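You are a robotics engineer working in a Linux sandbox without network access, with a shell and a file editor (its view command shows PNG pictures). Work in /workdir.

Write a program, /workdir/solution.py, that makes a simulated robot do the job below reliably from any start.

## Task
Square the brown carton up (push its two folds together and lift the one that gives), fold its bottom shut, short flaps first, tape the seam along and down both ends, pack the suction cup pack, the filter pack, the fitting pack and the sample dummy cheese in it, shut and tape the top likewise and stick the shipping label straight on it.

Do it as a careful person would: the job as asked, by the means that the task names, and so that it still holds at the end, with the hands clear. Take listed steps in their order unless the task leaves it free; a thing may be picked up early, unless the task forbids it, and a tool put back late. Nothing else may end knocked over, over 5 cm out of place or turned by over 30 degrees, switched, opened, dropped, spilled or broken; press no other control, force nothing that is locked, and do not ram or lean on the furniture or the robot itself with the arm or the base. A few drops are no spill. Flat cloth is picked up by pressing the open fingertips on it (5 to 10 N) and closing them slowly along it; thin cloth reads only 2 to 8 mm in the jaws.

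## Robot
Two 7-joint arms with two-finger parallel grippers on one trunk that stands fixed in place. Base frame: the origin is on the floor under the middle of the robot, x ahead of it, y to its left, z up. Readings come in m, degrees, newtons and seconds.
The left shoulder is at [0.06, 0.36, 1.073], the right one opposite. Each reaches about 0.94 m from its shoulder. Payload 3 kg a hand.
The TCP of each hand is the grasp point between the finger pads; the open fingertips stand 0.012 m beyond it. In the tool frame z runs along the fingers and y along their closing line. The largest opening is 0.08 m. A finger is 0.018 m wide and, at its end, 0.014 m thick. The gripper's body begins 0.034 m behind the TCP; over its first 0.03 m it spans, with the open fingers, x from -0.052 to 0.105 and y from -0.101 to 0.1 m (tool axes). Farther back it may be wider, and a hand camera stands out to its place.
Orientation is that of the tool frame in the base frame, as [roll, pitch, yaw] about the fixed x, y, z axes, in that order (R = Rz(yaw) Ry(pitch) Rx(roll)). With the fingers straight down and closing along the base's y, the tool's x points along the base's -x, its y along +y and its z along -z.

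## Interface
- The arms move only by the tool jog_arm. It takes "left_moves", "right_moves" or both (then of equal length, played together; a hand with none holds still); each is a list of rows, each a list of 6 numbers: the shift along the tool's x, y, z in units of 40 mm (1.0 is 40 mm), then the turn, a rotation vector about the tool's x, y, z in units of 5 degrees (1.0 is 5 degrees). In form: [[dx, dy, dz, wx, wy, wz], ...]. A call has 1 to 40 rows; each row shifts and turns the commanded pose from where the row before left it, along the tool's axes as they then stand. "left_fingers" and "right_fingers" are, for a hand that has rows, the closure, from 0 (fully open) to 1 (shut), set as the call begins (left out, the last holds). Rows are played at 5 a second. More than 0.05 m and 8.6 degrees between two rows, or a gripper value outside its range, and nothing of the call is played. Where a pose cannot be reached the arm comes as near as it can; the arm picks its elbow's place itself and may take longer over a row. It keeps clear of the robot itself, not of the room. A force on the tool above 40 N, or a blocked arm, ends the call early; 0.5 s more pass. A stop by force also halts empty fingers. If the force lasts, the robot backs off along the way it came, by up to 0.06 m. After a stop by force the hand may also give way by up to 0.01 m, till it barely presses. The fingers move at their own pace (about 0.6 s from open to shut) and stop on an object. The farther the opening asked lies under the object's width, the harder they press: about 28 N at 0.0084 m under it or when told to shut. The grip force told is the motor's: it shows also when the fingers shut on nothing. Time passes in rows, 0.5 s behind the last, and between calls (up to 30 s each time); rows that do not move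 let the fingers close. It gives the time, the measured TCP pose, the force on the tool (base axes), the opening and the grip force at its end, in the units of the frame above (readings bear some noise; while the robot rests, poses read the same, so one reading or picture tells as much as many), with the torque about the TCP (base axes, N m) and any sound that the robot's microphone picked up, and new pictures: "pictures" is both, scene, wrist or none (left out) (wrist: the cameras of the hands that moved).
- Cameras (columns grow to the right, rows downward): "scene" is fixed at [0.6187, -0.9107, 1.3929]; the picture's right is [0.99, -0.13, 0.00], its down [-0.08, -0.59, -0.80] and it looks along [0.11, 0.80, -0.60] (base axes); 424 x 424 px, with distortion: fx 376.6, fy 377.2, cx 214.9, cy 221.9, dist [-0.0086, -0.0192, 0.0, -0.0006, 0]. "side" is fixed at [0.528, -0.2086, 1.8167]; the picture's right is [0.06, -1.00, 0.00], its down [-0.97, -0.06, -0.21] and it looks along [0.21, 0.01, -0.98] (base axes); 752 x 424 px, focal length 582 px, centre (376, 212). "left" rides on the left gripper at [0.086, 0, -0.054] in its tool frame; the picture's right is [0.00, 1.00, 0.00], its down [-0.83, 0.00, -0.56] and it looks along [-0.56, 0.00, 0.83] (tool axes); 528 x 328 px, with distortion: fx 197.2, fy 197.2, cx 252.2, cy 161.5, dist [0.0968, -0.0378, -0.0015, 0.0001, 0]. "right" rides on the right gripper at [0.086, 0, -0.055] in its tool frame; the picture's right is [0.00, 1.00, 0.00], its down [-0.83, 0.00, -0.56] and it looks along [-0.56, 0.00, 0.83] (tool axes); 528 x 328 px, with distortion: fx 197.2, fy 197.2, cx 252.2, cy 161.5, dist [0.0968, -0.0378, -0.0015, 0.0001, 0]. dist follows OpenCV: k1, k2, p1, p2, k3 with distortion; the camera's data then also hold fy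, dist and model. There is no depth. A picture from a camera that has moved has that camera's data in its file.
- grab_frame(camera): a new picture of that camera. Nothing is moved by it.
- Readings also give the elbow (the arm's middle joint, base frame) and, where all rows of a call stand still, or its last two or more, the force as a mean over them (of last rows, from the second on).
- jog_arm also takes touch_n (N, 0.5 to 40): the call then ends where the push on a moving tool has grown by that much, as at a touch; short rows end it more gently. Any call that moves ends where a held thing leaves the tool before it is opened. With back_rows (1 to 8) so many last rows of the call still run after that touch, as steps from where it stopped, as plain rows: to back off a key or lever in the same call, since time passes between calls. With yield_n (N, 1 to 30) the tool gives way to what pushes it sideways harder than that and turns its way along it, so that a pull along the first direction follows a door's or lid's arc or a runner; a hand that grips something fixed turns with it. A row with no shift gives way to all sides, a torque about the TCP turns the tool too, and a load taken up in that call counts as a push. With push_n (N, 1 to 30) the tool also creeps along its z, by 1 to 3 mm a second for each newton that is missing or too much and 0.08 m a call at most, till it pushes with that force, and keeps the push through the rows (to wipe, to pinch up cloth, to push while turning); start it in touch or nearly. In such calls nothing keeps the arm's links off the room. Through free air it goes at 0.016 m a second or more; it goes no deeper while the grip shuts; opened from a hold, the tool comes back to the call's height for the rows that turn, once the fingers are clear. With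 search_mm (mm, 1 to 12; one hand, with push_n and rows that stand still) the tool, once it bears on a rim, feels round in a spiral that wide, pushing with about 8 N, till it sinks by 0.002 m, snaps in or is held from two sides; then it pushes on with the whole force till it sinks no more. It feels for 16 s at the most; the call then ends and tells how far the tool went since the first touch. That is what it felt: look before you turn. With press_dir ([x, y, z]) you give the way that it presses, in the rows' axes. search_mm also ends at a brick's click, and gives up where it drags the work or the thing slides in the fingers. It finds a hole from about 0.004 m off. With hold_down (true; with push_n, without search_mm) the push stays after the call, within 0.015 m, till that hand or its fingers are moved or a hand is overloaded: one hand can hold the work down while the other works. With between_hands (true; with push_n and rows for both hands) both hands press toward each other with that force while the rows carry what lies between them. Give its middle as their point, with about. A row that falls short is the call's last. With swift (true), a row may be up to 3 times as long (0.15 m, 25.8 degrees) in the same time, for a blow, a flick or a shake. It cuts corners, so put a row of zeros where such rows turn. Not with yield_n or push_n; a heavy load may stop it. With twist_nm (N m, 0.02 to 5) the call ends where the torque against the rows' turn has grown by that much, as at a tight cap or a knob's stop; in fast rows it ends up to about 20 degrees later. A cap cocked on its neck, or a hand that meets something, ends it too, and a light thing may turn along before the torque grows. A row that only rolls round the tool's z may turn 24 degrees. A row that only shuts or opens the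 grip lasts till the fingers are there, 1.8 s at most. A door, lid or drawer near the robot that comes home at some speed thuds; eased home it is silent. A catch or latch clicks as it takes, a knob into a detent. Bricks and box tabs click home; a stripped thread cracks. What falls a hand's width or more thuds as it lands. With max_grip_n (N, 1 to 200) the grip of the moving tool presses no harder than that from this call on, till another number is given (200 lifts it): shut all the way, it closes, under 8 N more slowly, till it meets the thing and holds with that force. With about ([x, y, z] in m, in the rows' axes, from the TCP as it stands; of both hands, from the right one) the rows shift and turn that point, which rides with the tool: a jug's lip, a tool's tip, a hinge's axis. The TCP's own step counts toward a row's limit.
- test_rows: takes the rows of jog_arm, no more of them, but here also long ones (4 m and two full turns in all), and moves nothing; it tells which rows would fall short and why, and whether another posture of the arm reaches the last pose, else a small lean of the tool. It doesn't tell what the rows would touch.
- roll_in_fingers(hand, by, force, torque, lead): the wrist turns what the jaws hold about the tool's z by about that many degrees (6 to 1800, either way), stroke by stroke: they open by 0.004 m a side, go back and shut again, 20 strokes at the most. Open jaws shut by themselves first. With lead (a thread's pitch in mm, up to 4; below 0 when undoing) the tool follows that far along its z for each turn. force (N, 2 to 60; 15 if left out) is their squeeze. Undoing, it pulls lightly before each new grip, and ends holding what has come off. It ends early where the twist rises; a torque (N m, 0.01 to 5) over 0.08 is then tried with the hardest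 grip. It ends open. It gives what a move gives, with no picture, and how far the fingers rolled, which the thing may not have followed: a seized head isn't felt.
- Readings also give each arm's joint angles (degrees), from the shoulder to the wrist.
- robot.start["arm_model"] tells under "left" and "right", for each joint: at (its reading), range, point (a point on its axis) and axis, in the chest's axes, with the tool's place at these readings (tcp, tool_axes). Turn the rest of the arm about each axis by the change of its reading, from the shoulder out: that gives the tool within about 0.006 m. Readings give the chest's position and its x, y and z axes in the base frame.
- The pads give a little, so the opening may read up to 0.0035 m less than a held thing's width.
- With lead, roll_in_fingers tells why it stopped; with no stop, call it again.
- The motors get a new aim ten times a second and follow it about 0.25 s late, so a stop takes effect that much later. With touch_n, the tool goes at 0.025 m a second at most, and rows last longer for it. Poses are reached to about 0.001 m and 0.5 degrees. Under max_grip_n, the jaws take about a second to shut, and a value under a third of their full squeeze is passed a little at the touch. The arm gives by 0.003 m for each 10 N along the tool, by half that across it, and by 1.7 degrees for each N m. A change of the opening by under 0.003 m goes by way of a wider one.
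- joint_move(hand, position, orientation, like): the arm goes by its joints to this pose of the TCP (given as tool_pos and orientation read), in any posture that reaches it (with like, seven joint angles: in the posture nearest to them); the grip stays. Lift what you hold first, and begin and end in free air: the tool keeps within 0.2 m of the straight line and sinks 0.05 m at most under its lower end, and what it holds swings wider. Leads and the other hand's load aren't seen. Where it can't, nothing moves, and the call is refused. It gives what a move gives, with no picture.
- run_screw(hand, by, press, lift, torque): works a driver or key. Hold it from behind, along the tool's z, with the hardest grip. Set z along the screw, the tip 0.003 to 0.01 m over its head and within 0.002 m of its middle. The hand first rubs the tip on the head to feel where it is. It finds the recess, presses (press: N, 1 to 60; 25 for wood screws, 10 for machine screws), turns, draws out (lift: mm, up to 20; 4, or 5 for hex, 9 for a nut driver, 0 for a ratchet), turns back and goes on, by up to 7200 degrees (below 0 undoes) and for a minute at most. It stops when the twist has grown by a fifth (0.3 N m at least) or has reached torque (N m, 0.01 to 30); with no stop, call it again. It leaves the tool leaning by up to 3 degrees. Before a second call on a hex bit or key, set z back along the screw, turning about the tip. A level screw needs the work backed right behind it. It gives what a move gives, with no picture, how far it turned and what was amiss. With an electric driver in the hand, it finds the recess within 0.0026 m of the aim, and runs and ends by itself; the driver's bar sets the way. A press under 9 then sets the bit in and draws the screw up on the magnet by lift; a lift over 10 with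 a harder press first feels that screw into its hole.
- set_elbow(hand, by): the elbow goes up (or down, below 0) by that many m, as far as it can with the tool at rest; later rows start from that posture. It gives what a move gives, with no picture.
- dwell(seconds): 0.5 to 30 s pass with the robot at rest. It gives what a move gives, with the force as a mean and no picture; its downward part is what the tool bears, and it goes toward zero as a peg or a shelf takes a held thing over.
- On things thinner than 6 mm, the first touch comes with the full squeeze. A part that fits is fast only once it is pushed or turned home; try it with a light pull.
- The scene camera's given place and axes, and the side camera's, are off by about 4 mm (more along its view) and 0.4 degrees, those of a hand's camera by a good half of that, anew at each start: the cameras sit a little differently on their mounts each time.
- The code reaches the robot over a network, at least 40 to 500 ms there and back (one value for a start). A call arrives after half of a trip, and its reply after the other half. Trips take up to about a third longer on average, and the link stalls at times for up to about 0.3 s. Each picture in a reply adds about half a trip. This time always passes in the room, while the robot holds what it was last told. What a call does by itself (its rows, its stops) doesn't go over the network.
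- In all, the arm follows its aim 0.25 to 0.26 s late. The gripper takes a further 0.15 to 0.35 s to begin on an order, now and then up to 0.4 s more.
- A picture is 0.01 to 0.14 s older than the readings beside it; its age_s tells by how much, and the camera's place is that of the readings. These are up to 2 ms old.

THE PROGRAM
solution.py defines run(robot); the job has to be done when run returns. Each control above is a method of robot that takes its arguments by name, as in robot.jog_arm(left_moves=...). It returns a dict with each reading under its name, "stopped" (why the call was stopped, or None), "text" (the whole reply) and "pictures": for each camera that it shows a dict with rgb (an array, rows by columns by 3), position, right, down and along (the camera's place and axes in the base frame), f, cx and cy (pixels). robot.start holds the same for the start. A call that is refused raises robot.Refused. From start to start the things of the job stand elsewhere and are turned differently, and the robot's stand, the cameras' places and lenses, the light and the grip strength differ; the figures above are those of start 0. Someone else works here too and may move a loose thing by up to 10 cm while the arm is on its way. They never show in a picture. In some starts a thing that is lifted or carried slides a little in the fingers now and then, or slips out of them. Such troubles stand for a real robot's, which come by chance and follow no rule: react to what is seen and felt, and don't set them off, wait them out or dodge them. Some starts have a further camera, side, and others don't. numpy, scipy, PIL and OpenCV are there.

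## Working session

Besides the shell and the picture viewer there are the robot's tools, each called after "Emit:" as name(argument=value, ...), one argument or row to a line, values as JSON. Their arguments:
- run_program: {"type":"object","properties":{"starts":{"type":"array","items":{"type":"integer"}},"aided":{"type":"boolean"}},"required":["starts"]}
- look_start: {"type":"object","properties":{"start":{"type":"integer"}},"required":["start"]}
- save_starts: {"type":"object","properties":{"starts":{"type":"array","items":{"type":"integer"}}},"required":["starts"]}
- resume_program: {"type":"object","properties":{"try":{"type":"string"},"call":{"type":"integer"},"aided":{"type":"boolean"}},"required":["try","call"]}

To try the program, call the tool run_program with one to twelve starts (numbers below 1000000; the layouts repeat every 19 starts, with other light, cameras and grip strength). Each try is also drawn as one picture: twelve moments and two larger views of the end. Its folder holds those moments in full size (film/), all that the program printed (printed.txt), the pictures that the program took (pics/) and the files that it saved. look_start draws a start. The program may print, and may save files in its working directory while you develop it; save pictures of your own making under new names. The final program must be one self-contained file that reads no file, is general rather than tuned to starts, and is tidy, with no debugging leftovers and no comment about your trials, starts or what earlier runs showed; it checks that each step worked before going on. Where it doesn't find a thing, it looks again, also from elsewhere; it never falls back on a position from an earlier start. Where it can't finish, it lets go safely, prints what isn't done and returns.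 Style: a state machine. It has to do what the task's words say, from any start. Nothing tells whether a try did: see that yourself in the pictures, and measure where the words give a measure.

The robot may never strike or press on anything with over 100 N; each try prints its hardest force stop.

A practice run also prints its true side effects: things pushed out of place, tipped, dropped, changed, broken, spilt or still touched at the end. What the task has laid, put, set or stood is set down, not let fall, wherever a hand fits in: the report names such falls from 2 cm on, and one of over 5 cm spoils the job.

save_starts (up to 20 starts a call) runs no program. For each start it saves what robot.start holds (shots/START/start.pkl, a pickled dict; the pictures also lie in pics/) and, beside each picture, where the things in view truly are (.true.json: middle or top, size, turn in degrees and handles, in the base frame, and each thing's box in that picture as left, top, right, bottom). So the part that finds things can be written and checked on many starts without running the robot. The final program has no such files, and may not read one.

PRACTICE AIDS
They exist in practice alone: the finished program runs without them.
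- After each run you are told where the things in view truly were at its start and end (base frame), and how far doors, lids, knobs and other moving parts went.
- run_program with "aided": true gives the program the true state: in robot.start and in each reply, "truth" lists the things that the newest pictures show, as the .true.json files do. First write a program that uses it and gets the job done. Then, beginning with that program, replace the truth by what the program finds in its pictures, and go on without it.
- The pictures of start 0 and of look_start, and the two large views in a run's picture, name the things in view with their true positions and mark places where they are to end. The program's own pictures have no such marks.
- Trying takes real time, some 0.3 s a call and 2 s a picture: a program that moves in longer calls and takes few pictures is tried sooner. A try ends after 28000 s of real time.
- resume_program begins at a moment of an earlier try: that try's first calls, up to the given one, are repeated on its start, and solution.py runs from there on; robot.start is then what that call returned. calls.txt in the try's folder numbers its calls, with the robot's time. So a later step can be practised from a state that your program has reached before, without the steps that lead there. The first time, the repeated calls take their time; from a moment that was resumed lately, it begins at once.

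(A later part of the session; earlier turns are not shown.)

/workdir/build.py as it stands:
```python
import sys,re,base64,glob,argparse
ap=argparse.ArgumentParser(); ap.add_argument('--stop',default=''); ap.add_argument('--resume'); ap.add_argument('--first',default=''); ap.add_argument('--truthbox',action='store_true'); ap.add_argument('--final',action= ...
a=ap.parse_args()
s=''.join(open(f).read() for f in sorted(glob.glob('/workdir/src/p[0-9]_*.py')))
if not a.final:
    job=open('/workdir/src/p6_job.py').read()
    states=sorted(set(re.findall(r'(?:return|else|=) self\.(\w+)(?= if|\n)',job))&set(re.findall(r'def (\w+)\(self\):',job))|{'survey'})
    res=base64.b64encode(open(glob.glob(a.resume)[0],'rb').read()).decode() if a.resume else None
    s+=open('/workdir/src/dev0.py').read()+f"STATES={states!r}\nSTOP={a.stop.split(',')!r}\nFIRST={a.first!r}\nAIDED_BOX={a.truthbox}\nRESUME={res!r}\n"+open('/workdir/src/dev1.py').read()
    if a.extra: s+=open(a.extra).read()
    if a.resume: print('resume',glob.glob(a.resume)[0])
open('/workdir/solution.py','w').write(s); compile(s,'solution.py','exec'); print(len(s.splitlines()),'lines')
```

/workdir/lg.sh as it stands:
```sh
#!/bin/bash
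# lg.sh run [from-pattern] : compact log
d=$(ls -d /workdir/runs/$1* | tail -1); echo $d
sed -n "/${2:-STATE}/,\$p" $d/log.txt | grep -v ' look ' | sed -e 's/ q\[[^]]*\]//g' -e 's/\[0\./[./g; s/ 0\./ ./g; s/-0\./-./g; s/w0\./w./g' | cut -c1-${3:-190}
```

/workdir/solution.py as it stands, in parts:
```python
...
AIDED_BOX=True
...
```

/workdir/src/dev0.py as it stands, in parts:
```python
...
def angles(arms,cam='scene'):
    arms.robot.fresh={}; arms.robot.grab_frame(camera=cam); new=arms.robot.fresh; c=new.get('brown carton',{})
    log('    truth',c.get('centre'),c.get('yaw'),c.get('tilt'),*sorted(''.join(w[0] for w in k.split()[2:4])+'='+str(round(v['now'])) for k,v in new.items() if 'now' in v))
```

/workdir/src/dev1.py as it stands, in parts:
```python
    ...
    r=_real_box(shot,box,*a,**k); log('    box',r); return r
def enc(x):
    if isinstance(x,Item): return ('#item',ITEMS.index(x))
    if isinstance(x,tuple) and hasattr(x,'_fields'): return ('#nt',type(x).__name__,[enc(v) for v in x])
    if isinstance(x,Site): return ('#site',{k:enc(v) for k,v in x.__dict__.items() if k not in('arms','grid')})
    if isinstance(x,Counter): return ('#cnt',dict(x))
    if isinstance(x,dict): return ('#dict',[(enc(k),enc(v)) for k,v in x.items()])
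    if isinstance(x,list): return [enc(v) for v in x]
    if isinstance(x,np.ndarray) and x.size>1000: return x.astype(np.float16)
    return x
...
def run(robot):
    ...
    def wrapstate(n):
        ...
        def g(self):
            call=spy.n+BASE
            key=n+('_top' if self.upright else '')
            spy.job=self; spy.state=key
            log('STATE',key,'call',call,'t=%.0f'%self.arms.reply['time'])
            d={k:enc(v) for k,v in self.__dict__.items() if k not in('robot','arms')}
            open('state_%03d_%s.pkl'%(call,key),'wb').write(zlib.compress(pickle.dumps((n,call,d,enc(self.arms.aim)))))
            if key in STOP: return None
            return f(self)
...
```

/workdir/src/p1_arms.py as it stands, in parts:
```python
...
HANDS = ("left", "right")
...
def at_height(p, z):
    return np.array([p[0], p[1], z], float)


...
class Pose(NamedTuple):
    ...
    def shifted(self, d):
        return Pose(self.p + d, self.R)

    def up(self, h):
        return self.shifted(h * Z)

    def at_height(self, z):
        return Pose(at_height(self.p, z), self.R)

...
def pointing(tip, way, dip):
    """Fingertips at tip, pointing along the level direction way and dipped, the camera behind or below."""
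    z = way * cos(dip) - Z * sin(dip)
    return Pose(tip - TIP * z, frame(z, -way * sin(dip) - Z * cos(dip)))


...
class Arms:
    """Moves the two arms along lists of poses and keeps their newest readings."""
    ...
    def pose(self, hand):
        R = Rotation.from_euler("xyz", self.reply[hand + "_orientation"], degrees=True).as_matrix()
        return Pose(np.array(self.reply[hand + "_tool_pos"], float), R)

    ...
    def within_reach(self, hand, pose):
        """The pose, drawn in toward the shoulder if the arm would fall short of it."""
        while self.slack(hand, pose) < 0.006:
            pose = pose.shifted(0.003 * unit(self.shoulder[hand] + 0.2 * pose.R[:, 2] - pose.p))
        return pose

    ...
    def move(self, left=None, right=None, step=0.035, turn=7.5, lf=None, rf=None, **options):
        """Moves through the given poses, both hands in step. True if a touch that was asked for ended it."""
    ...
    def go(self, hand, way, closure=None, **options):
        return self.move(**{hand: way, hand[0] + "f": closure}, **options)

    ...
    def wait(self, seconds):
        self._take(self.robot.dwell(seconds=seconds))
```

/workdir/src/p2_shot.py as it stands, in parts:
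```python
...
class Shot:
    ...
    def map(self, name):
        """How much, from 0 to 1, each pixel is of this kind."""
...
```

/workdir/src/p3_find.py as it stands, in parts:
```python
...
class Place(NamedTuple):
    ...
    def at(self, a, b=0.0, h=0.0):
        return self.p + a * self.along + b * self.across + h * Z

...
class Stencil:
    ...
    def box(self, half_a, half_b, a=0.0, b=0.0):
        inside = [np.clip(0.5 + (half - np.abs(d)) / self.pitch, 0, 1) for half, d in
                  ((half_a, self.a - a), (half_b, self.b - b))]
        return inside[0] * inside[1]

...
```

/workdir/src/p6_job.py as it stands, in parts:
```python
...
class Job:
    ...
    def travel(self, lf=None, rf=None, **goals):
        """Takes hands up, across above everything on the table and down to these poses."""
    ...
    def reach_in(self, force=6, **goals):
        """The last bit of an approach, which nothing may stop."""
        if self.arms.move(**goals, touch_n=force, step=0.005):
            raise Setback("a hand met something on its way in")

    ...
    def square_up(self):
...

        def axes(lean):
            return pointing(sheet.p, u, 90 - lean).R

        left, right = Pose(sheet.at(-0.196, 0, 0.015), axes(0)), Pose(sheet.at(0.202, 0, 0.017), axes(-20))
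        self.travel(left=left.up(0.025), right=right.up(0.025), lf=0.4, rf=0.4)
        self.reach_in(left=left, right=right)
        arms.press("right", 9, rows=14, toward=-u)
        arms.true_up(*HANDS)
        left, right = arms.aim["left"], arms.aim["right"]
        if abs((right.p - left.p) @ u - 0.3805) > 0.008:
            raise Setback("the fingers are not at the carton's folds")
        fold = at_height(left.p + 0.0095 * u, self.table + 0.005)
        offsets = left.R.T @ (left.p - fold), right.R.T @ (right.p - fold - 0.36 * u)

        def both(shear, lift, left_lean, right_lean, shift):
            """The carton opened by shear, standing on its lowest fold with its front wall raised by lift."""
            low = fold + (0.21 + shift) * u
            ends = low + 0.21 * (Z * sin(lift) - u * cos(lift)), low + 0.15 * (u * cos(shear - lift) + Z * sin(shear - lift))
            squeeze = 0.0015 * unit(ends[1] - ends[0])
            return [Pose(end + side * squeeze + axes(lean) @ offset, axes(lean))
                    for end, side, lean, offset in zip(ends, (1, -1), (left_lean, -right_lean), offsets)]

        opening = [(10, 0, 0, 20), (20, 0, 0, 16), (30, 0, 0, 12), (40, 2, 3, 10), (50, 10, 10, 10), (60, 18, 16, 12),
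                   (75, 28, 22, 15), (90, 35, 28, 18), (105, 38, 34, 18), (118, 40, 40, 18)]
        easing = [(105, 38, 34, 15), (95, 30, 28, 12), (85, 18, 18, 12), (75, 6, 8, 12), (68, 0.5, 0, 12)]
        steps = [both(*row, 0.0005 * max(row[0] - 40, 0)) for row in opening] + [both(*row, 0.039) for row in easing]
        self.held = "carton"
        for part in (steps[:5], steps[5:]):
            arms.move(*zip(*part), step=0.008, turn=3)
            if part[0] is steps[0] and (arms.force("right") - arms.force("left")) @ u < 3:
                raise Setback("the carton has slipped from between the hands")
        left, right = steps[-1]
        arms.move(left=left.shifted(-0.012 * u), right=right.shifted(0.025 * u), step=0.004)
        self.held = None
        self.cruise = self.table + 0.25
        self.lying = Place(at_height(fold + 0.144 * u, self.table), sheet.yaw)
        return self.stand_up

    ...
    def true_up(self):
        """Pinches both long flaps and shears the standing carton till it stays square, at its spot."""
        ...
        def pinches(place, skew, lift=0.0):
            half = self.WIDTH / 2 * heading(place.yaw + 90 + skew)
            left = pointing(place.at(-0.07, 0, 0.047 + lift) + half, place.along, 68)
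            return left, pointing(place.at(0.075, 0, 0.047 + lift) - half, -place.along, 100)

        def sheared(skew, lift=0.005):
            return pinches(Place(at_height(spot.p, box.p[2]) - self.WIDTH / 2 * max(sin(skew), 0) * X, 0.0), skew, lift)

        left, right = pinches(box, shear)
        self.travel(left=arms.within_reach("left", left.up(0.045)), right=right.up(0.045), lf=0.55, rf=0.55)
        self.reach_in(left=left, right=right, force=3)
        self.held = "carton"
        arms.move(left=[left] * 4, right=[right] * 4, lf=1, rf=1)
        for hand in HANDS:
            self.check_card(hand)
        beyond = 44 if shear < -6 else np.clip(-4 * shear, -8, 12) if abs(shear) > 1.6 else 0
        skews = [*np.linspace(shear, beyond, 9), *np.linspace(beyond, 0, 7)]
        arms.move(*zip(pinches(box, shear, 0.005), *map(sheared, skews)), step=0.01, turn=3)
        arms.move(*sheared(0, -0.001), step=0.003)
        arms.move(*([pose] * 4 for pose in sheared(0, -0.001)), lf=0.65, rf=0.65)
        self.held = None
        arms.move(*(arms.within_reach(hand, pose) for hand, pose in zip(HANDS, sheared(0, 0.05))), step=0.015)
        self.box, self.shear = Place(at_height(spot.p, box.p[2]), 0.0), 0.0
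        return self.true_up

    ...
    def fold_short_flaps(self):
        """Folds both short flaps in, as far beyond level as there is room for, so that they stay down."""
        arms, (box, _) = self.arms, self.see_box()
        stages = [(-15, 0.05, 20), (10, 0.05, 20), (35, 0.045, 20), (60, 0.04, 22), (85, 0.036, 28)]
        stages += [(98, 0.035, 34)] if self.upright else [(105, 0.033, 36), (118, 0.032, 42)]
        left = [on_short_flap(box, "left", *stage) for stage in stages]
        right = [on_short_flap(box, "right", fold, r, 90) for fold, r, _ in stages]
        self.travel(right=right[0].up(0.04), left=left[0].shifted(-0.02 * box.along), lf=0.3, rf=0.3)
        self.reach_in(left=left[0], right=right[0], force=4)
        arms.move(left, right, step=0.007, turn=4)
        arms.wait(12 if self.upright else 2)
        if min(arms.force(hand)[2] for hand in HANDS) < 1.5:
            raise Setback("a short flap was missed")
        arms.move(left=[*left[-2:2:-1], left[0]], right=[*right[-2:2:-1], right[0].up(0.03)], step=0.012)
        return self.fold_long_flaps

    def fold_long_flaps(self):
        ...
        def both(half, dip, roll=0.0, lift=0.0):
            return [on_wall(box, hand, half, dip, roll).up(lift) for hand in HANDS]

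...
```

```bash
cd /workdir; ./lg.sh 037 "STATE square_up"; ls runs/037_start2 runs/037_start2/film runs/037_start2/pics | head -80; cat runs/008_start2/log.txt 2>/dev/null | cut -c1-200 | head -60
```

```text
/workdir/runs/037_start2
STATE square_up call 19 t=41
# 20 travel:929 t=47 L[.658 -.032 .781] F[0 -0 1] w.0478 R[.656 -.428 .783] F[0 0 1] w.0480
# 21 reach_in:944 t=49 L[.653 -.033 .753] F[0 -0 -0] w.0478 R[.656 -.431 .755] F[0 0 -0] w.0480
# 22 square_up:1127 t=53 R[.656 -.409 .756] F[0 -8 -1] w.0480
# 23 square_up:1149 t=58 L[.655 -.036 .788] F[-1 9 0] w.0478 R[.657 -.375 .855] F[1 -8 4] w.0480
# 24 square_up:1149 t=66 L[.655 -.067 .775] F[0 11 0] w.0478 R[.657 -.348 .902] F[-1 -7 11] w.0480
# 25 square_up:1149 t=68 L[.656 -.067 .759] F[-1 16 5] w.0478 R[.657 -.353 .902] F[-0 -10 13] w.0480
# 26 square_up:1153 t=70 L[.654 -.061 .757] F[-0 -0 -0] w.0478 R[.657 -.373 .897] F[2 -1 5] w.0480
STATE stand_up call 26 t=70
# 27 travel:929 t=75 L[.498 -.184 .878] F[-1 0 -0] w.0560 R[.661 -.596 1.080] F[-1 0 1] w.0480
# 28 reach_in:944 t=78 L[.546 -.184 .877] F[-0 -1 0] w.0560
# 29 stand_up:1167 t=80 L[.546 -.184 .877] F[-0 1 0] w.0029
# 30 stand_up:1176 t=89 L[.645 -.148 .987] F[0 0 -0] w.0029
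# 31 stand_up:1176 t=91 L[.661 -.142 .985] F[-0 1 -0] w.0029
# 32 stand_up:1178 t=93 L[.660 -.142 .982] F[0 0 1] w.0029 STOP touch
# 33 stand_up:1179 t=95 L[.661 -.142 .982] F[-1 -0 0] w.0400
# 34 stand_up:1181 t=96 L[.642 -.143 1.027] F[-1 -0 0] w.0400
STATE true_up call 34 t=96
# 35 travel:929 t=99 L[.663 .161 1.083] F[0 1 -0] w.0400
# 36 travel:929 t=103 R[.698 -.211 1.093] F[-0 -0 -0] w.0799
    truebox [ .7185 -.208   .9118] yaw 2.0 skew -34.3 | [.678, -.273, .864] yaw 2.0 tilt 90 bb=1 bw=124 fb=0 ft=1 lb=-1 lt=0 lw=56 rb=0 rw=56
# 38 travel:929 t=109 L[.681 -.107 1.053] F[-0 2 -0] w.0360 R[.745 -.261 1.054] F[0 1 -1] w.0364 >>left hand out of reach, approached as far as the arm can: row 23 (row 23: the arm would mee
PRINT true_up: a pose was out of reach
PRINT Not done: square the carton up; shut and tape its bottom; pack the suction cup pack; pack the filter pack; pack the fitting pack; pack the sample dummy cheese; shut and tape its top; s
END t=109 calls 38
runs/037_start2:
calls.txt
film
film.png
log.txt
pics
printed.txt
shot_004_left.pkl
shot_005_right.pkl
shot_007_right.pkl
shot_012_right.pkl
shot_019_right.pkl
shot_037_right.pkl
solution.py
state_000_survey.pkl
state_010_clear_room.pkl
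state_010_lay_straight.pkl
state_017_lay_straight.pkl
state_019_square_up.pkl
state_026_stand_up.pkl
state_034_true_up.pkl

runs/037_start2/film:
00_0s.png
01_6s.png
02_26s.png
03_31s.png
04_38s.png
05_47s.png
06_66s.png
07_76s.png
08_89s.png
09_95s.png
10_109s.png
11_109s.png

runs/037_start2/pics:
000_left.json
000_left.png
000_right.json
000_right.png
000_scene.json
000_scene.png
000_side.json
000_side.png
005_left.json
005_left.png
006_right.json
006_right.png
008_right.json
008_right.png
015_right.json
015_right.png
024_right.json
024_right.png
049_right.json
049_right.png
[at] t=4.3 stop=None
    l [0.6673, -0.0153, 0.7548] [180.0, -0.1, 89.0] F [0.0, -0.2, -0.2] T [-0.01, -0.01, 0.01] w 0.048 0.0 q [20.3, 55.9, 14.1, 82.3, -17.0, 44.0, -50.2]
    r [0.6598, -0.412, 0.7579] [-179.9, -19.9, 88.9] F [-0.8, 0.7, -0.1] T [-0.02, 0.04, 0.0] w 0.048 0.1 q [-7.5, 40.5, -0.4, 109.3, 33.9, 37.8, 54.9]
[touch] t=7.5 l:[0.6682, -0.0113, 0.7544] F[-0.4, 8.1, 0.8] w0.0484 r:[0.6604, -0.3918, 0.7582] F[-0.8, -9.0, -0.2] w0.048
[ 0.0095  0.     -0.0094] [-0.0059 -0.0012 -0.0162]
[(10, 0)] t=9.1 l:[0.669, -0.009, 0.7544] F[-0.5, 6.2, 0.4] w0.0484 r:[0.6599, -0.388, 0.7845] F[0.6, -7.5, -0.4] w0.0481
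    truth [0.667, -0.122, 0.749] -91.0 4 bb=0 bt=0 bw=178 fb=0 ft=0 lb=0 lt=0 lw=2
[(20, 0)] t=11.0 l:[0.6692, -0.007, 0.7544] F[-1.3, 10.0, 2.6] w0.0484 r:[0.6606, -0.3825, 0.8114] F[0.3, -10.9, 1.5] w0.0481
    truth [0.667, -0.12, 0.757] -91.0 8 bb=0 bt=0 bw=178 fb=0 ft=0 lb=0 lt=0 lw=2
[(30, 0)] t=13.0 l:[0.6687, -0.0098, 0.754] F[-0.1, 5.2, -0.1] w0.0484 r:[0.6601, -0.3669, 0.8353] F[-0.2, -4.5, 1.6] w0.0481
    truth [0.666, -0.125, 0.742] -91.0 0 bb=0 bt=0 bw=148 fb=0 ft=0 lb=0 lt=0 lw=32 rb=0
[(40, 2)] t=14.7 l:[0.6695, -0.0098, 0.7604] F[-0.5, 4.0, -2.1] w0.0484 r:[0.6611, -0.3538, 0.8528] F[1.3, -5.5, 1.3] w0.0482
    truth [0.667, -0.126, 0.745] -91.0 2 bb=0 bt=0 bw=137 fb=0 ft=0 lb=0 lt=0 lw=43 rb=0
[(50, 10)] t=16.8 l:[0.6687, -0.018, 0.7896] F[-0.7, 4.6, -0.4] w0.0484 r:[0.6603, -0.3556, 0.8571] F[-0.1, -4.0, 1.4] w0.0482
    truth [0.666, -0.133, 0.76] -91.0 10 bb=0 bt=0 bw=126 fb=0 ft=0 lb=0 lt=0 lw=54 rb=0
[(60, 18)] t=18.7 l:[0.6686, -0.0292, 0.8172] F[-1.4, 3.5, 0.7] w0.0484 r:[0.6607, -0.3575, 0.86] F[0.4, -3.4, 0.8] w0.0479
    truth [0.666, -0.141, 0.775] -91.0 18 bb=0 bt=0 bw=116 fb=0 ft=0 lb=0 lt=0 lw=64 rb=0
[(75, 28)] t=20.9 l:[0.6675, -0.0512, 0.8491] F[0.3, 2.2, -0.8] w0.0481 r:[0.6605, -0.3556, 0.869] F[-0.7, -3.0, 0.6] w0.0479
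    truth [0.666, -0.156, 0.791] -91.0 28 bb=0 bt=0 bw=100 fb=0 ft=0 lb=0 lt=0 lw=80 rb=0
[(90, 35)] t=22.9 l:[0.6685, -0.0726, 0.8702] F[-1.1, 2.5, 0.6] w0.0481 r:[0.6606, -0.3461, 0.8809] F[0.5, -2.2, 0.7] w0.0479
    truth [0.666, -0.171, 0.802] -92.0 35 bb=0 bt=0 bw=85 fb=0 ft=0 lb=0 lt=0 lw=95 rb=0
[(105, 38)] t=24.8 l:[0.6681, -0.0859, 0.8776] F[0.1, 1.8, -0.3] w0.0481 r:[0.661, -0.3269, 0.8957] F[-0.3, -1.8, -0.5] w0.0483
    truth [0.666, -0.183, 0.808] -91.0 38 bb=0 bt=0 bw=70 lb=0 lt=0 lw=110 rb=0 rt=0 rw=110
[(118, 40)] t=26.6 l:[0.6669, -0.0976, 0.8815] F[-0.1, 0.4, -0.8] w0.0481 r:[0.6611, -0.3067, 0.9065] F[2.2, -0.9, 0.6] w0.048
    truth [0.665, -0.194, 0.812] -91.0 38 bb=0 bt=0 bw=58 lb=0 lt=0 lw=122 rb=0 rt=0 rw=122
[(105, 38)] t=28.6 l:[0.6664, -0.0931, 0.877] F[0.6, 0.5, 0.0] w0.0481 r:[0.6607, -0.3336, 0.8973] F[-0.2, -0.9, -0.5] w0.048
    truth [0.665, -0.19, 0.807] -91.0 38 bb=0 bt=0 bw=70 lb=0 lt=0 lw=110 rb=0 rt=0 rw=110
[(97, 35)] t=30.1 l:[0.6667, -0.0871, 0.8696] F[-0.6, 0.8, -1.1] w0.0481 r:[0.6609, -0.3439, 0.8927] F[0.4, -1.5, -0.6] w0.048
    truth [0.665, -0.187, 0.802] -91.0 35 bb=0 bt=0 bw=77 lb=0 lt=0 lw=103 rb=0 rt=0 rw=103
[(93, 28)] t=32.1 l:[0.6674, -0.0733, 0.8479] F[-0.3, 0.8, -0.6] w0.0481 r:[0.661, -0.3348, 0.8965] F[1.1, -0.4, -0.5] w0.048
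    truth [0.665, -0.18, 0.791] -91.0 28 bb=0 bt=0 bw=81 lb=0 lt=0 lw=99 rb=0 rt=0 rw=99
[(92, 20)] t=34.0 l:[0.6678, -0.0612, 0.821] F[-0.4, -0.7, -1.1] w0.0481 r:[0.6612, -0.3177, 0.9048] F[-0.2, -0.4, -0.2] w0.048
    truth [0.666, -0.174, 0.777] -91.0 20 bb=0 bt=0 bw=83 lb=0 lt=0 lw=97 rb=0 rt=0 rw=97
    truth [0.665, -0.166, 0.742] -91.0 0 bb=0 bt=0 bw=118 lb=0 lt=0 lw=62 rb=0 rt=0 rw=62
    truth [0.665, -0.166, 0.742] -91.0 0 bb=0 bt=0 bw=118 lb=0 lt=0 lw=62 rb=0 rt=0 rw=62
    truth [0.665, -0.166, 0.742] -91.0 0 bb=0 bt=0 bw=118 lb=0 lt=0 lw=62 rb=0 rt=0 rw=62
```

View /workdir/runs/037_start2/film.png

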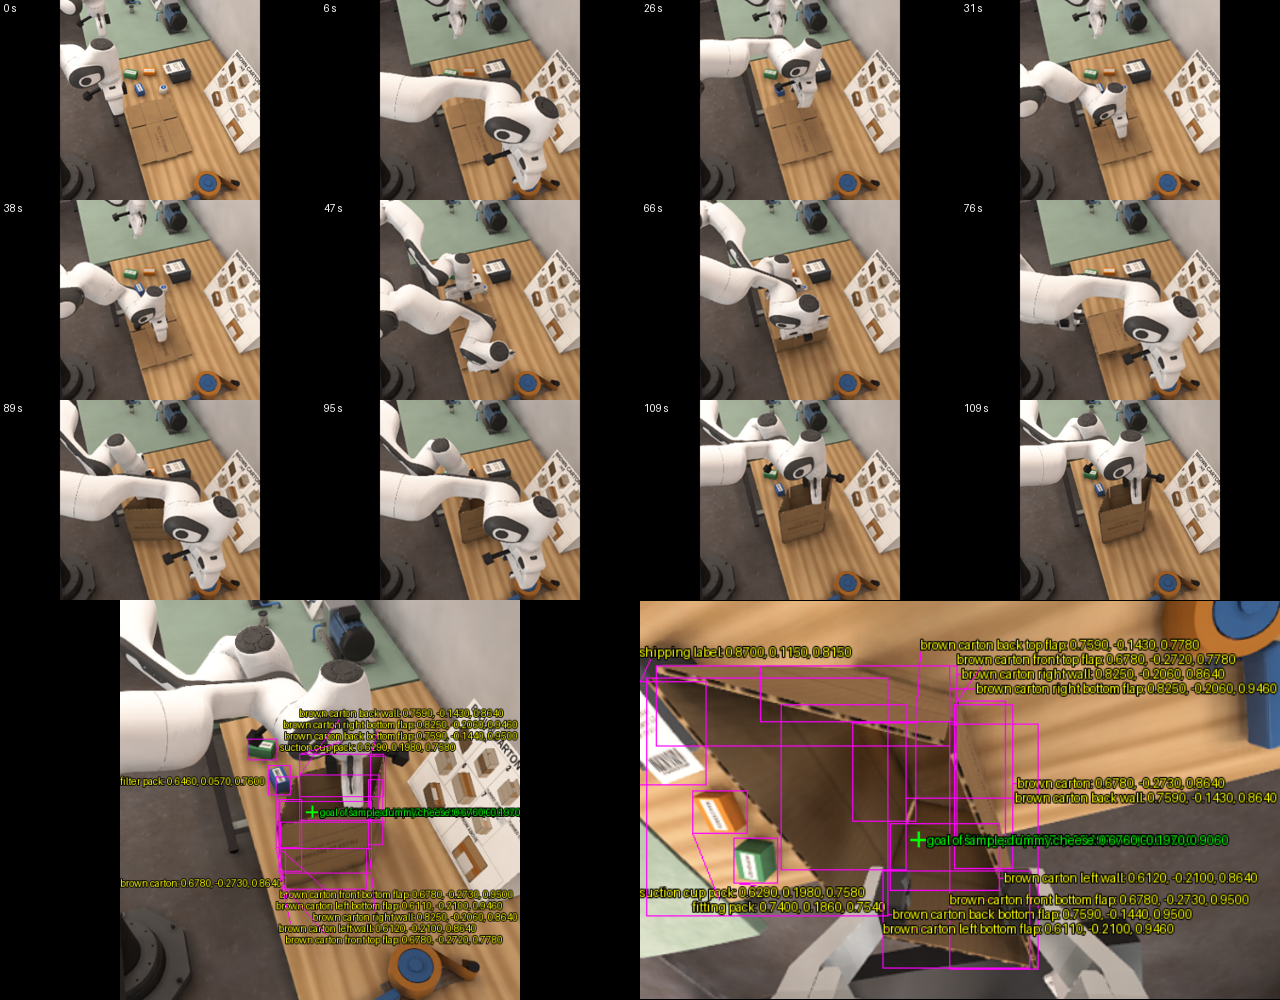

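```bash
cd /workdir; cat runs/037_start2/calls.txt | sed -n 15,50p | cut -c1-250
```

```text
15 33.5 s jog_arm
16 37.8 s jog_arm
17 38.9 s jog_arm
18 41.1 s jog_arm
19 41.4 s grab_frame
20 47.3 s jog_arm
21 49.2 s jog_arm
22 52.9 s jog_arm
23 57.5 s jog_arm
24 66.3 s jog_arm
25 67.6 s jog_arm
26 69.8 s jog_arm
27 75.4 s jog_arm
28 78.2 s jog_arm
29 80.3 s jog_arm
30 89.3 s jog_arm
31 91.2 s jog_arm
32 92.6 s jog_arm
33 94.6 s jog_arm
34 95.7 s jog_arm
35 98.7 s jog_arm
36 102.7 s jog_arm
37 103.0 s grab_frame
38 109.1 s jog_arm
```

```bash
cd /workdir; python3 - <<'E'
import re
f='src/p6_job.py'; s=open(f).read()
s=s.replace('''        arms.true_up(*HANDS)
        left, right = arms.aim["left"], arms.aim["right"]
        if abs((right.p''','''        left, right = arms.pose("left"), arms.pose("right")
        if abs((right.p''')
s=s.replace('''left = pointing(place.at(-0.07, 0, 0.047 + lift) + half, place.along, 68)
            return left, pointing(place.at(0.075, 0, 0.047 + lift) - half, -place.along, 100)''','''left = pointing(place.at(-0.076, 0, 0.05 + lift) + half, place.along, 66)
            return left, pointing(place.at(0.08, 0, 0.05 + lift) - half, -place.along, 92)''')
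open(f,'w').write(s)
E
cat > /tmp/x1.py <<'E'

_mv=Arms.move
def _stepwise(self,left=None,right=None,**k):
    who=traceback.extract_stack()[-2].name
    if who=='square_up' and isinstance(left,tuple) and not isinstance(left,Pose):
        for l,r in zip(left,right):
            _mv(self,l,r,**k); angles(self)
        return False
    return _mv(self,left,right,**k)
Arms.move=_stepwise
E
python3 build.py --truthbox --stop take_gun --resume 'runs/037_start2/state_019*' --extra /tmp/x1.py; ls runs | tail -2
```

```text
resume runs/037_start2/state_019_square_up.pkl
1679 lines
036_start2
037_start2
```

Emit:
resume_program(
  try="037_start2",
  call=19,
  aided=true,
)

```text
start 2: the program crashed; ended at 41 s after 0 calls; force stops 0; side effects: none; picture: runs/038_start2/film.png
truly, at the start (base frame, m): brown carton middle [0.665, -0.135, 0.742], turned -91.0 degrees; suction cup pack middle [0.629, 0.198, 0.758], turned 148.0 degrees; brown carton inside top [0.623, -0.134, 0.818], turned -91.0 degrees; filter pack middle [0.646, 0.057, 0.76], turned 95.0 degrees; fitting pack middle [0.74, 0.186, 0.754], turned 160.0 degrees; sample dummy cheese middle [0.776, 0.021, 0.758], turned -95.0 degrees; shipping label middle [0.87, 0.115, 0.815], turned -90.0 degrees; brown carton back bottom flap middle [0.576, -0.283, 0.751], turned to 0.0 degrees (shut 90.0, open 0.0); brown carton right bottom flap middle [0.579, -0.313, 0.744], turned to -0.0 degrees (shut 90.0, open 0.0); brown carton front bottom flap middle [0.579, -0.133, 0.742], turned to 0.0 degrees (shut 90.0, open 0.0); brown carton left bottom flap middle [0.584, -0.103, 0.748], turned to 0.0 degrees (shut 90.0, open 0.0); brown carton back wall middle [0.662, -0.285, 0.751],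 turned to 178.0 degrees (shut 90.0, open 0.0); brown carton right wall middle [0.662, -0.315, 0.744], turned to 2.0 degrees (shut 90.0, open 0.0); brown carton left wall middle [0.666, -0.105, 0.748], turned to 2.0 degrees (shut 90.0, open 0.0); brown carton back top flap middle [0.749, -0.287, 0.751], turned to 0.0 degrees (shut 90.0, open 0.0); brown carton right top flap middle [0.744, -0.317, 0.744], turned to -0.0 degrees (shut 90.0, open 0.0)
truly, at the end (base frame, m): brown carton middle [0.655, -0.154, 0.742], turned -90.0 degrees; suction cup pack middle [0.629, 0.198, 0.758], turned 148.0 degrees; brown carton inside top [0.613, -0.154, 0.818], turned -90.0 degrees; filter pack middle [0.646, 0.057, 0.76], turned 95.0 degrees; fitting pack middle [0.74, 0.186, 0.754], turned 160.0 degrees; sample dummy cheese middle [0.776, 0.021, 0.758], turned -95.0 degrees; shipping label middle [0.87, 0.115, 0.815], turned -90.0 degrees; brown carton back wall middle [0.655, -0.304, 0.751], turned to 178.0 degrees (shut 90.0, open 0.0); brown carton back top flap middle [0.742, -0.303, 0.751], turned to 0.0 degrees (shut 90.0, open 0.0); brown carton left wall middle [0.655, -0.124, 0.748], turned to 2.0 degrees (shut 90.0, open 0.0); brown carton back bottom flap middle [0.569, -0.304, 0.751], turned to 0.0 degrees (shut 90.0, open 0.0); brown carton right wall middle [0.656, -0.334, 0.744], turned to 2.0 degrees (shut 90.0, open 0.0); brown carton front top flap middle [0.741, -0.153, 0.742], turned to 0.0 degrees (shut 90.0, open 0.0); brown carton front bottom flap middle [0.568, -0.154, 0.742], turned to 0.1 degrees (shut 90.0, open 0.0); brown carton left top flap middle [0.737, -0.123, 0.748], turned to 0.0 degrees (shut 90.0, open 0.0); brown carton right top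 flap middle [0.738, -0.333, 0.744], turned to -0.0 degrees (shut 90.0, open 0.0)
truly, parts that move: brown carton back bottom flap turns from 90 (shut) to 0 (open) degrees: 0 at the start, 0 to 0 on the way, 0 at the end; brown carton right bottom flap turns from 90 (shut) to 0 (open) degrees: -0 at the start, -0 to -0 on the way, -0 at the end; brown carton front bottom flap turns from 90 (shut) to 0 (open) degrees: 0 at the start, 0 to 0.1 on the way, 0.1 at the end; brown carton left bottom flap turns from 90 (shut) to 0 (open) degrees: 0 at the start, 0 to 0 on the way, 0 at the end; brown carton back wall turns from 90 (shut) to 0 (open) degrees: 178 at the start, 178 to 178 on the way, 178 at the end; brown carton right wall turns from 90 (shut) to 0 (open) degrees: 2 at the start, 2 to 2 on the way, 2 at the end; brown carton left wall turns from 90 (shut) to 0 (open) degrees: 2 at the start, 2 to 2 on the way, 2 at the end; brown carton back top flap turns from 90 (shut) to 0 (open) degrees: 0 at the start, 0 to 0 on the way, 0 at the end
Traceback (most recent call last):
  File "solution.py", line 1667, in run
    try: job.run()
         ~~~~~~~^^
  File "solution.py", line 909, in run
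    state = state()
  File "solution.py", line 1655, in g
    open('state_%03d_%s.pkl'%(call,key),'wb').write(zlib.compress(pickle.dumps((n,call,d,enc(self.arms.aim)))))
                                                                  ~~~~~~~~~~~~^^^^^^^^^^^^^^^^^^^^^^^^^^^^^^^
_pickle.PicklingError: Can't pickle <class '<run_path>.Job'>: import of module '<run_path>' failed
```

```bash
cd /workdir; sed -i "s/if k not in('robot','arms')}/if k not in('robot','arms','survey')}/" src/dev1.py; grep -n "'survey')" src/dev1.py | cut -c1-120; python3 build.py --truthbox --stop take_gun --resume 'runs/037_start2/state_019*' --extra /tmp/x1.py
```

```text
70:            d={k:enc(v) for k,v in self.__dict__.items() if k not in('robot','arms','survey')}
resume runs/037_start2/state_019_square_up.pkl
1679 lines
```

Emit:
resume_program(
  try="037_start2",
  call=19,
  aided=true,
)

```text
start 2: the program ran to its end; ended at 178 s after 63 calls; force stops 0; side effects: none; picture: runs/039_start2/film.png
truly, at the start (base frame, m): brown carton middle [0.665, -0.135, 0.742], turned -91.0 degrees; suction cup pack middle [0.629, 0.198, 0.758], turned 148.0 degrees; brown carton inside top [0.623, -0.134, 0.818], turned -91.0 degrees; filter pack middle [0.646, 0.057, 0.76], turned 95.0 degrees; fitting pack middle [0.74, 0.186, 0.754], turned 160.0 degrees; sample dummy cheese middle [0.776, 0.021, 0.758], turned -95.0 degrees; shipping label middle [0.87, 0.115, 0.815], turned -90.0 degrees; brown carton back bottom flap middle [0.576, -0.283, 0.751], turned to 0.0 degrees (shut 90.0, open 0.0); brown carton right bottom flap middle [0.579, -0.313, 0.744], turned to -0.0 degrees (shut 90.0, open 0.0); brown carton front bottom flap middle [0.579, -0.133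, 0.742], turned to 0.0 degrees (shut 90.0, open 0.0); brown carton left bottom flap middle [0.584, -0.103, 0.748], turned to 0.0 degrees (shut 90.0, open 0.0); brown carton back wall middle [0.662, -0.285, 0.751], turned to 178.0 degrees (shut 90.0, open 0.0); brown carton right wall middle [0.662, -0.315, 0.744], turned to 2.0 degrees (shut 90.0, open 0.0); brown carton left wall middle [0.666, -0.105, 0.748], turned to 2.0 degrees (shut 90.0, open 0.0); brown carton back top flap middle [0.749, -0.287, 0.751], turned to 0.0 degrees (shut 90.0, open 0.0); brown carton right top flap middle [0.744, -0.317, 0.744], turned to -0.0 degrees (shut 90.0, open 0.0)
truly, at the end (base frame, m): brown carton middle [0.689, -0.282, 0.864], turned 0.0 degrees; suction cup pack middle [0.629, 0.198, 0.758], turned 148.0 degrees; brown carton inside top [0.689, -0.205, 0.906], turned 0.0 degrees; filter pack middle [0.646, 0.057, 0.76], turned 95.0 degrees; fitting pack middle [0.74, 0.186, 0.754], turned 160.0 degrees; sample dummy cheese middle [0.776, 0.021, 0.758], turned -95.0 degrees; shipping label middle [0.87, 0.115, 0.815], turned -90.0 degrees; brown carton right bottom flap middle [0.8, -0.205, 0.946], turned to -0.0 degrees (shut 90.0, open 0.0); brown carton left bottom flap middle [0.586, -0.204, 0.946], turned to -1.4 degrees (shut 90.0, open 0.0); brown carton right wall middle [0.8, -0.205, 0.864], turned to 86.3 degrees (shut 90.0, open 0.0); brown carton front bottom flap middle [0.689, -0.312, 0.935], turned to -54.0 degrees (shut 90.0, open 0.0); brown carton back bottom flap middle [0.698, -0.096, 0.933], turned to -56.8 degrees (shut 90.0, open 0.0); brown carton left wall middle [0.587, -0.204, 0.864], turned to 86.3 degrees (shut 90.0, open 0.0); brown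 carton back wall middle [0.698, -0.128, 0.864], turned to 93.7 degrees (shut 90.0, open 0.0); brown carton right top flap middle [0.8, -0.205, 0.782], turned to -0.0 degrees (shut 90.0, open 0.0); brown carton left top flap middle [0.587, -0.204, 0.782], turned to 0.0 degrees (shut 90.0, open 0.0)
truly, parts that move: brown carton back bottom flap turns from 90 (shut) to 0 (open) degrees: 0 at the start, -111.3 to 0.3 on the way, -56.8 at the end; brown carton right bottom flap turns from 90 (shut) to 0 (open) degrees: -0 at the start, -0 to -0 on the way, -0 at the end; brown carton front bottom flap turns from 90 (shut) to 0 (open) degrees: 0 at the start, -106.3 to 0.2 on the way, -54 at the end; brown carton left bottom flap turns from 90 (shut) to 0 (open) degrees: 0 at the start, -1.5 to 0 on the way, -1.4 at the end; brown carton back wall turns from 90 (shut) to 0 (open) degrees: 178 at the start, 59.2 to 178 on the way, 93.7 at the end; brown carton right wall turns from 90 (shut) to 0 (open) degrees: 2 at the start, 2 to 120.8 on the way, 86.3 at the end; brown carton left wall turns from 90 (shut) to 0 (open) degrees: 2 at the start, 2 to 120.8 on the way, 86.3 at the end; brown carton back top flap turns from 90 (shut) to 0 (open) degrees: 0 at the start, 0 to 1.4 on the way, 1.3 at the end
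fold_short_flaps: a pose was out of reach
Not done: shut and tape its bottom; pack the suction cup pack; pack the filter pack; pack the fitting pack; pack the sample dummy cheese; shut and tape its top; stick the label on; put the tape gun back
```

```bash
cd /workdir; ./lg.sh 039 "STATE square_up" 170 | sed -e 's/truth \[[^]]*\]//' ; grep "out of reach" runs/039*/log.txt | cut -c1-600
```

```text
/workdir/runs/039_start2
STATE square_up call 19 t=40
# 20 _stepwise:1678 t=46 L[.658 -.032 .780] F[1 0 -0] w.0479 R[.656 -.428 .782] F[0 -0 -0] w.0477
# 21 _stepwise:1678 t=48 L[.654 -.032 .754] F[-0 0 -0] w.0479 R[.656 -.431 .756] F[-0 -1 0] w.0477
# 22 _stepwise:1678 t=51 R[.656 -.409 .757] F[2 -9 -0] w.0477
# 23 _stepwise:1676 t=53 L[.656 -.026 .755] F[-1 6 -1] w.0483 R[.657 -.406 .784] F[-0 -7 1] w.0484
     -90.0 4 bb=0 bt=0 bw=178 fb=0 ft=0 lb=0 lt=0 lw=2
# 25 _stepwise:1676 t=55 L[.657 -.025 .754] F[0 10 -0] w.0483 R[.657 -.399 .810] F[1 -10 0] w.0484
     -90.0 4 bb=0 bt=0 bw=168 fb=0 ft=0 lb=0 lt=0 lw=12
# 27 _stepwise:1676 t=57 L[.656 -.027 .754] F[0 5 -2] w.0480 R[.656 -.385 .833] F[0 -5 1] w.0484
     -90.0 0 bb=0 bt=0 bw=148 fb=0 ft=0 lb=0 lt=0 lw=32 rb=0
# 29 _stepwise:1676 t=59 L[.655 -.027 .763] F[0 4 -2] w.0480 R[.656 -.372 .852] F[0 -3 1] w.0484
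     -90.0 2 bb=0 bt=0 bw=137 fb=0 ft=0 lb=0 lt=0 lw=43 rb=0
# 31 _stepwise:1676 t=61 L[.656 -.036 .790] F[0 5 0] w.0481 R[.657 -.374 .856] F[1 -5 2] w.0480
     -90.0 10 bb=0 bt=0 bw=127 fb=0 ft=0 lb=0 lt=0 lw=53 rb=0
# 33 _stepwise:1676 t=63 L[.656 -.046 .817] F[-0 4 -0] w.0481 R[.657 -.375 .859] F[0 -4 1] w.0482
     -90.0 18 bb=0 bt=0 bw=117 fb=0 ft=0 lb=0 lt=0 lw=63 rb=0
# 35 _stepwise:1676 t=65 L[.655 -.068 .850] F[-0 3 1] w.0479 R[.656 -.373 .868] F[0 -2 2] w.0482
     -90.0 28 bb=0 bt=0 bw=101 fb=0 ft=0 lb=0 lt=0 lw=79 rb=0
# 37 _stepwise:1676 t=67 L[.656 -.090 .871] F[-0 1 -1] w.0482 R[.655 -.365 .881] F[0 -1 -1] w.0482
     -90.0 36 bb=0 bt=0 bw=85 fb=0 ft=0 lb=0 lt=0 lw=95 rb=0
# 39 _stepwise:1676 t=69 L[.656 -.101 .877] F[0 2 -1] w.0482 R[.656 -.348 .895] F[0 -2 1] w.0482
     -90.0 37 bb=0 bt=0 bw=73 lb=0 lt=0 lw=107 rb=0 rt=0 rw=107
# 41 _stepwise:1676 t=71 L[.654 -.114 .882] F[1 1 -1] w.0482 R[.657 -.327 .903] F[-0 -0 0] w.0482
     -90.0 40 bb=0 bt=0 bw=59 lb=0 lt=0 lw=121 rb=0 rt=0 rw=121
# 43 _stepwise:1676 t=73 L[.656 -.108 .877] F[-0 1 -1] w.0479 R[.655 -.355 .896] F[0 -1 -0] w.0479
     -91.0 37 bb=0 bt=0 bw=73 lb=0 lt=0 lw=107 rb=0 rt=0 rw=107
# 45 _stepwise:1676 t=75 L[.655 -.093 .854] F[-0 1 -1] w.0479 R[.657 -.358 .895] F[-0 -2 -0] w.0479
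     -90.0 30 bb=0 bt=0 bw=82 lb=0 lt=0 lw=98 rb=0 rt=0 rw=98
# 47 _stepwise:1676 t=77 L[.656 -.076 .816] F[-1 -0 -1] w.0479 R[.656 -.354 .895] F[-0 -0 -0] w.0479
     -90.0 0 bb=0 bt=0 bw=110 lb=0 lt=0 lw=70 rb=0 rt=0 rw=70
# 49 _stepwise:1676 t=80 L[.658 -.066 .783] F[-2 10 12] w.0479 R[.656 -.351 .898] F[-1 -9 -0] w.0482
     -90.0 0 bb=0 bt=0 bw=111 lb=0 lt=0 lw=69 rb=0 rt=0 rw=69
# 51 _stepwise:1676 t=81 L[.662 -.065 .775] F[-4 19 26] w.0479 R[.656 -.360 .898] F[-0 -17 0] w.0482
     -90.0 1 bb=0 bt=0 bw=116 lb=0 lt=0 lw=64 rb=0 rt=0 rw=64
# 53 _stepwise:1678 t=84 L[.655 -.058 .758] F[-0 -0 1] w.0479 R[.656 -.377 .896] F[0 -0 -1] w.0478
STATE stand_up call 53 t=84
# 54 _stepwise:1678 t=90 L[.499 -.183 .877] F[1 0 1] w.0558 R[.662 -.599 1.082] F[0 1 1] w.0478
# 55 _stepwise:1678 t=92 L[.548 -.184 .877] F[0 -1 -1] w.0558
# 56 _stepwise:1678 t=95 L[.547 -.184 .877] F[0 0 0] w.0033
# 57 _stepwise:1678 t=103 L[.644 -.148 .986] F[-1 -0 -0] w.0033
# 58 _stepwise:1678 t=105 L[.661 -.142 .987] F[-0 0 -1] w.0033
# 59 _stepwise:1678 t=107 L[.662 -.142 .976] F[-0 1 -0] w.0033 STOP touch
# 60 _stepwise:1678 t=109 L[.662 -.142 .976] F[0 0 -0] w.0402
# 61 _stepwise:1678 t=111 L[.643 -.142 1.022] F[-0 -0 -1] w.0402
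STATE true_up call 61 t=111
# 62 _stepwise:1678 t=114 L[.661 .161 1.081] F[1 0 0] w.0402
# 63 _stepwise:1678 t=118 R[.699 -.212 1.095] F[-1 -1 1] w.0802
    truebox [ .7115 -.211   .9118] yaw .0 skew -25.2 | [.68, -.281, .864] yaw .0 tilt 90 bb=0 bw=115 fb=0 ft=0 lb=0 lt=0 lw=65 rb=0 rw=65
# 65 _stepwise:1678 t=125 L[.665 -.142 1.017] F[-0 1 -0] w.0363 R[.758 -.278 1.017] F[-1 0 1] w.0364
# 66 _stepwise:1678 t=128 L[.663 -.142 .973] F[-0 -0 -0] w.0363 R[.758 -.280 .974] F[2 1 1] w.0364
# 67 _stepwise:1678 t=130 L[.663 -.142 .973] F[-0 0 0] w.0032 R[.758 -.280 .974] F[-0 -0 0] w.0031
# 68 _stepwise:1678 t=138 L[.614 -.134 .978] F[1 -0 -1] w.0032 R[.774 -.287 .979] F[-1 -0 -0] w.0031
# 69 _stepwise:1678 t=139 L[.614 -.133 .973] F[-0 -1 1] w.0032 R[.775 -.287 .974] F[-0 -1 -1] w.0031
# 70 _stepwise:1678 t=141 L[.614 -.133 .971] F[-0 -0 0] w.0283 R[.775 -.286 .972] F[0 0 0] w.0281
# 71 _stepwise:1678 t=142 L[.614 -.133 1.023] F[1 -0 -0] w.0283 R[.775 -.287 1.024] F[0 1 0] w.0281
STATE true_up call 71 t=142
# 72 _stepwise:1678 t=145 L[.662 .162 1.083] F[0 -0 -1] w.0283
# 73 _stepwise:1678 t=151 R[.697 -.209 1.091] F[-0 -0 1] w.0795
    truebox [ .6945 -.21    .9118] yaw .0 skew -.6 | [.694, -.287, .864] yaw .0 tilt 90 bb=0 bt=0 bw=91 fb=0 ft=0 lb=-2 lw=89 rb=0 rw=89
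STATE spread_flaps call 74 t=151
# 75 _stepwise:1678 t=157 L[.679 -.157 1.008] F[0 0 0] w.0482 R[.679 -.266 1.010] F[-1 0 -0] w.0475
# 76 _stepwise:1678 t=159 L[.680 -.156 .974] F[-0 -1 -1] w.0482 R[.680 -.264 .974] F[-1 0 0] w.0475
# 77 _stepwise:1678 t=163 L[.680 -.078 .910] F[-1 -0 6] w.0483 R[.680 -.342 .910] F[0 1 5] w.0475
# 78 _stepwise:1678 t=165 L[.678 -.078 .986] F[0 1 -0] w.0482 R[.680 -.341 .988] F[-1 1 0] w.0475
STATE fold_short_flaps call 78 t=165
# 79 _stepwise:1678 t=169 L[.664 .161 1.082] F[1 0 1] w.0482
# 80 _stepwise:1678 t=173 R[.698 -.210 1.093] F[-0 0 -1] w.0795
    truebox [ .6935 -.205   .9118] yaw .0 skew -3.7 | [.689, -.282, .864] yaw .0 tilt 90 bb=-57 bt=1 bw=94 fb=-54 ft=0 lb=-1 lw=86 rb=0 rw=86
# 82 _stepwise:1678 t=178 L[.557 -.155 1.057] F[-0 -0 1] w.0561 R[.801 -.209 1.051] F[-0 0 -1] w.0556 >>left hand out of reach, approached as far as the arm can: row 12 (
PRINT fold_short_flaps: a pose was out of reach
PRINT Not done: shut and tape its bottom; pack the suction cup pack; pack the filter pack; pack the fitting pack; pack the sample dummy cheese; shut and tape its top; sti
END t=178 calls 82
# 82 _stepwise:1678 t=178 L[0.557 -0.155 1.057] F[-0 -0 1] w0.0561 q[66 20 -16 106 -75 39 108] R[0.801 -0.209 1.051] F[-0 0 -1] w0.0556 q[11 45 -0 54 1 82 11] >>left hand out of reach, approached as far as the arm can: row 12 (row 12: the arm would meet the other arm; short by 0.02 m and 4.0 degrees)
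PRINT fold_short_flaps: a pose was out of reach
```

```bash
cd /workdir; python3 - <<'E'
f='src/p6_job.py'; s=open(f).read()
def rep(a,b):
    global s
    assert s.count(a)==1,(s.count(a),a); s=s.replace(a,b)
rep('''        easing = [(105, 38, 34, 15), (95, 30, 28, 12), (85, 18, 18, 12), (75, 6, 8, 12), (68, 0.5, 0, 12)]
        steps = [both(*row, 0.0005 * max(row[0] - 40, 0)) for row in opening] + [both(*row, 0.039) for row in easing]
''','''        easing = [(105, 38, 36, 15), (95, 30, 32, 12), (86, 21, 29, 12), (78, 13, 27, 12), (72, 7, 25, 12)]
        steps = [both(*row, 0.001 * max(row[0] - 40, 0)) for row in opening] + [both(*row, 0.078) for row in easing]
''')
rep('fold + 0.144 * u','fold + 0.183 * u')
rep('''        skews = [*np.linspace(shear, beyond, 9), *np.linspace(beyond, 0, 7)]
        arms.move(*zip(pinches(box, shear, 0.005), *map(sheared, skews)), step=0.01, turn=3)
        arms.move(*sheared(0, -0.001), step=0.003)
        arms.move(*([pose] * 4 for pose in sheared(0, -0.001)), lf=0.65, rf=0.65)
        self.held = None
        arms.move(*(arms.within_reach(hand, pose) for hand, pose in zip(HANDS, sheared(0, 0.05))), step=0.015)
''','''        arms.move(*zip(pinches(box, shear, 0.005), *map(sheared, np.linspace(shear, beyond, 9))), step=0.01, turn=3)
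        arms.wait(12)
        arms.move(*zip(*map(sheared, np.linspace(beyond, 1, 7)), sheared(1, -0.001)), step=0.01, turn=3)
        arms.move(*([pose] * 4 for pose in sheared(1, -0.001)), lf=0.65, rf=0.65)
        self.held = None
        arms.move(*(arms.within_reach(hand, pose) for hand, pose in zip(HANDS, sheared(1, 0.05))), step=0.015)
''')
rep('''        self.travel(right=right[0].up(0.04), left=left[0].shifted(-0.02 * box.along), lf=0.3, rf=0.3)
        self.reach_in(left=left[0], right=right[0], force=4)
''','''        before = left[0].shifted(-0.025 * box.along)
        aside = before.shifted(0.22 * box.across)
        arms.move(left=[aside, before], right=right[0].at_height(self.cruise), lf=0.3, rf=0.3)
        arms.go("right", right[0].up(0.035))
        arms.true_up(*HANDS)
        self.reach_in(left=left[0], right=right[0], force=4)
''')
rep('''right=[*right[-2:2:-1], right[0].up(0.03)], step=0.012)
''','''right=[*right[-2:2:-1], right[0].up(0.03)], step=0.012)
        arms.go("left", [before, aside])
''')
open(f,'w').write(s)
f='src/dev1.py'; s=open(f).read()
rep('''def enc(x):''','''_wait=Arms.wait
def _logged_wait(self,seconds):
    _wait(self,seconds)
    if AIDED_BOX: angles(self)
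Arms.wait=_logged_wait
def enc(x):''')
open(f,'w').write(s)
E
python3 build.py --truthbox --stop take_gun --resume 'runs/037_start2/state_019*'
```

```text
resume runs/037_start2/state_019_square_up.pkl
1679 lines
```

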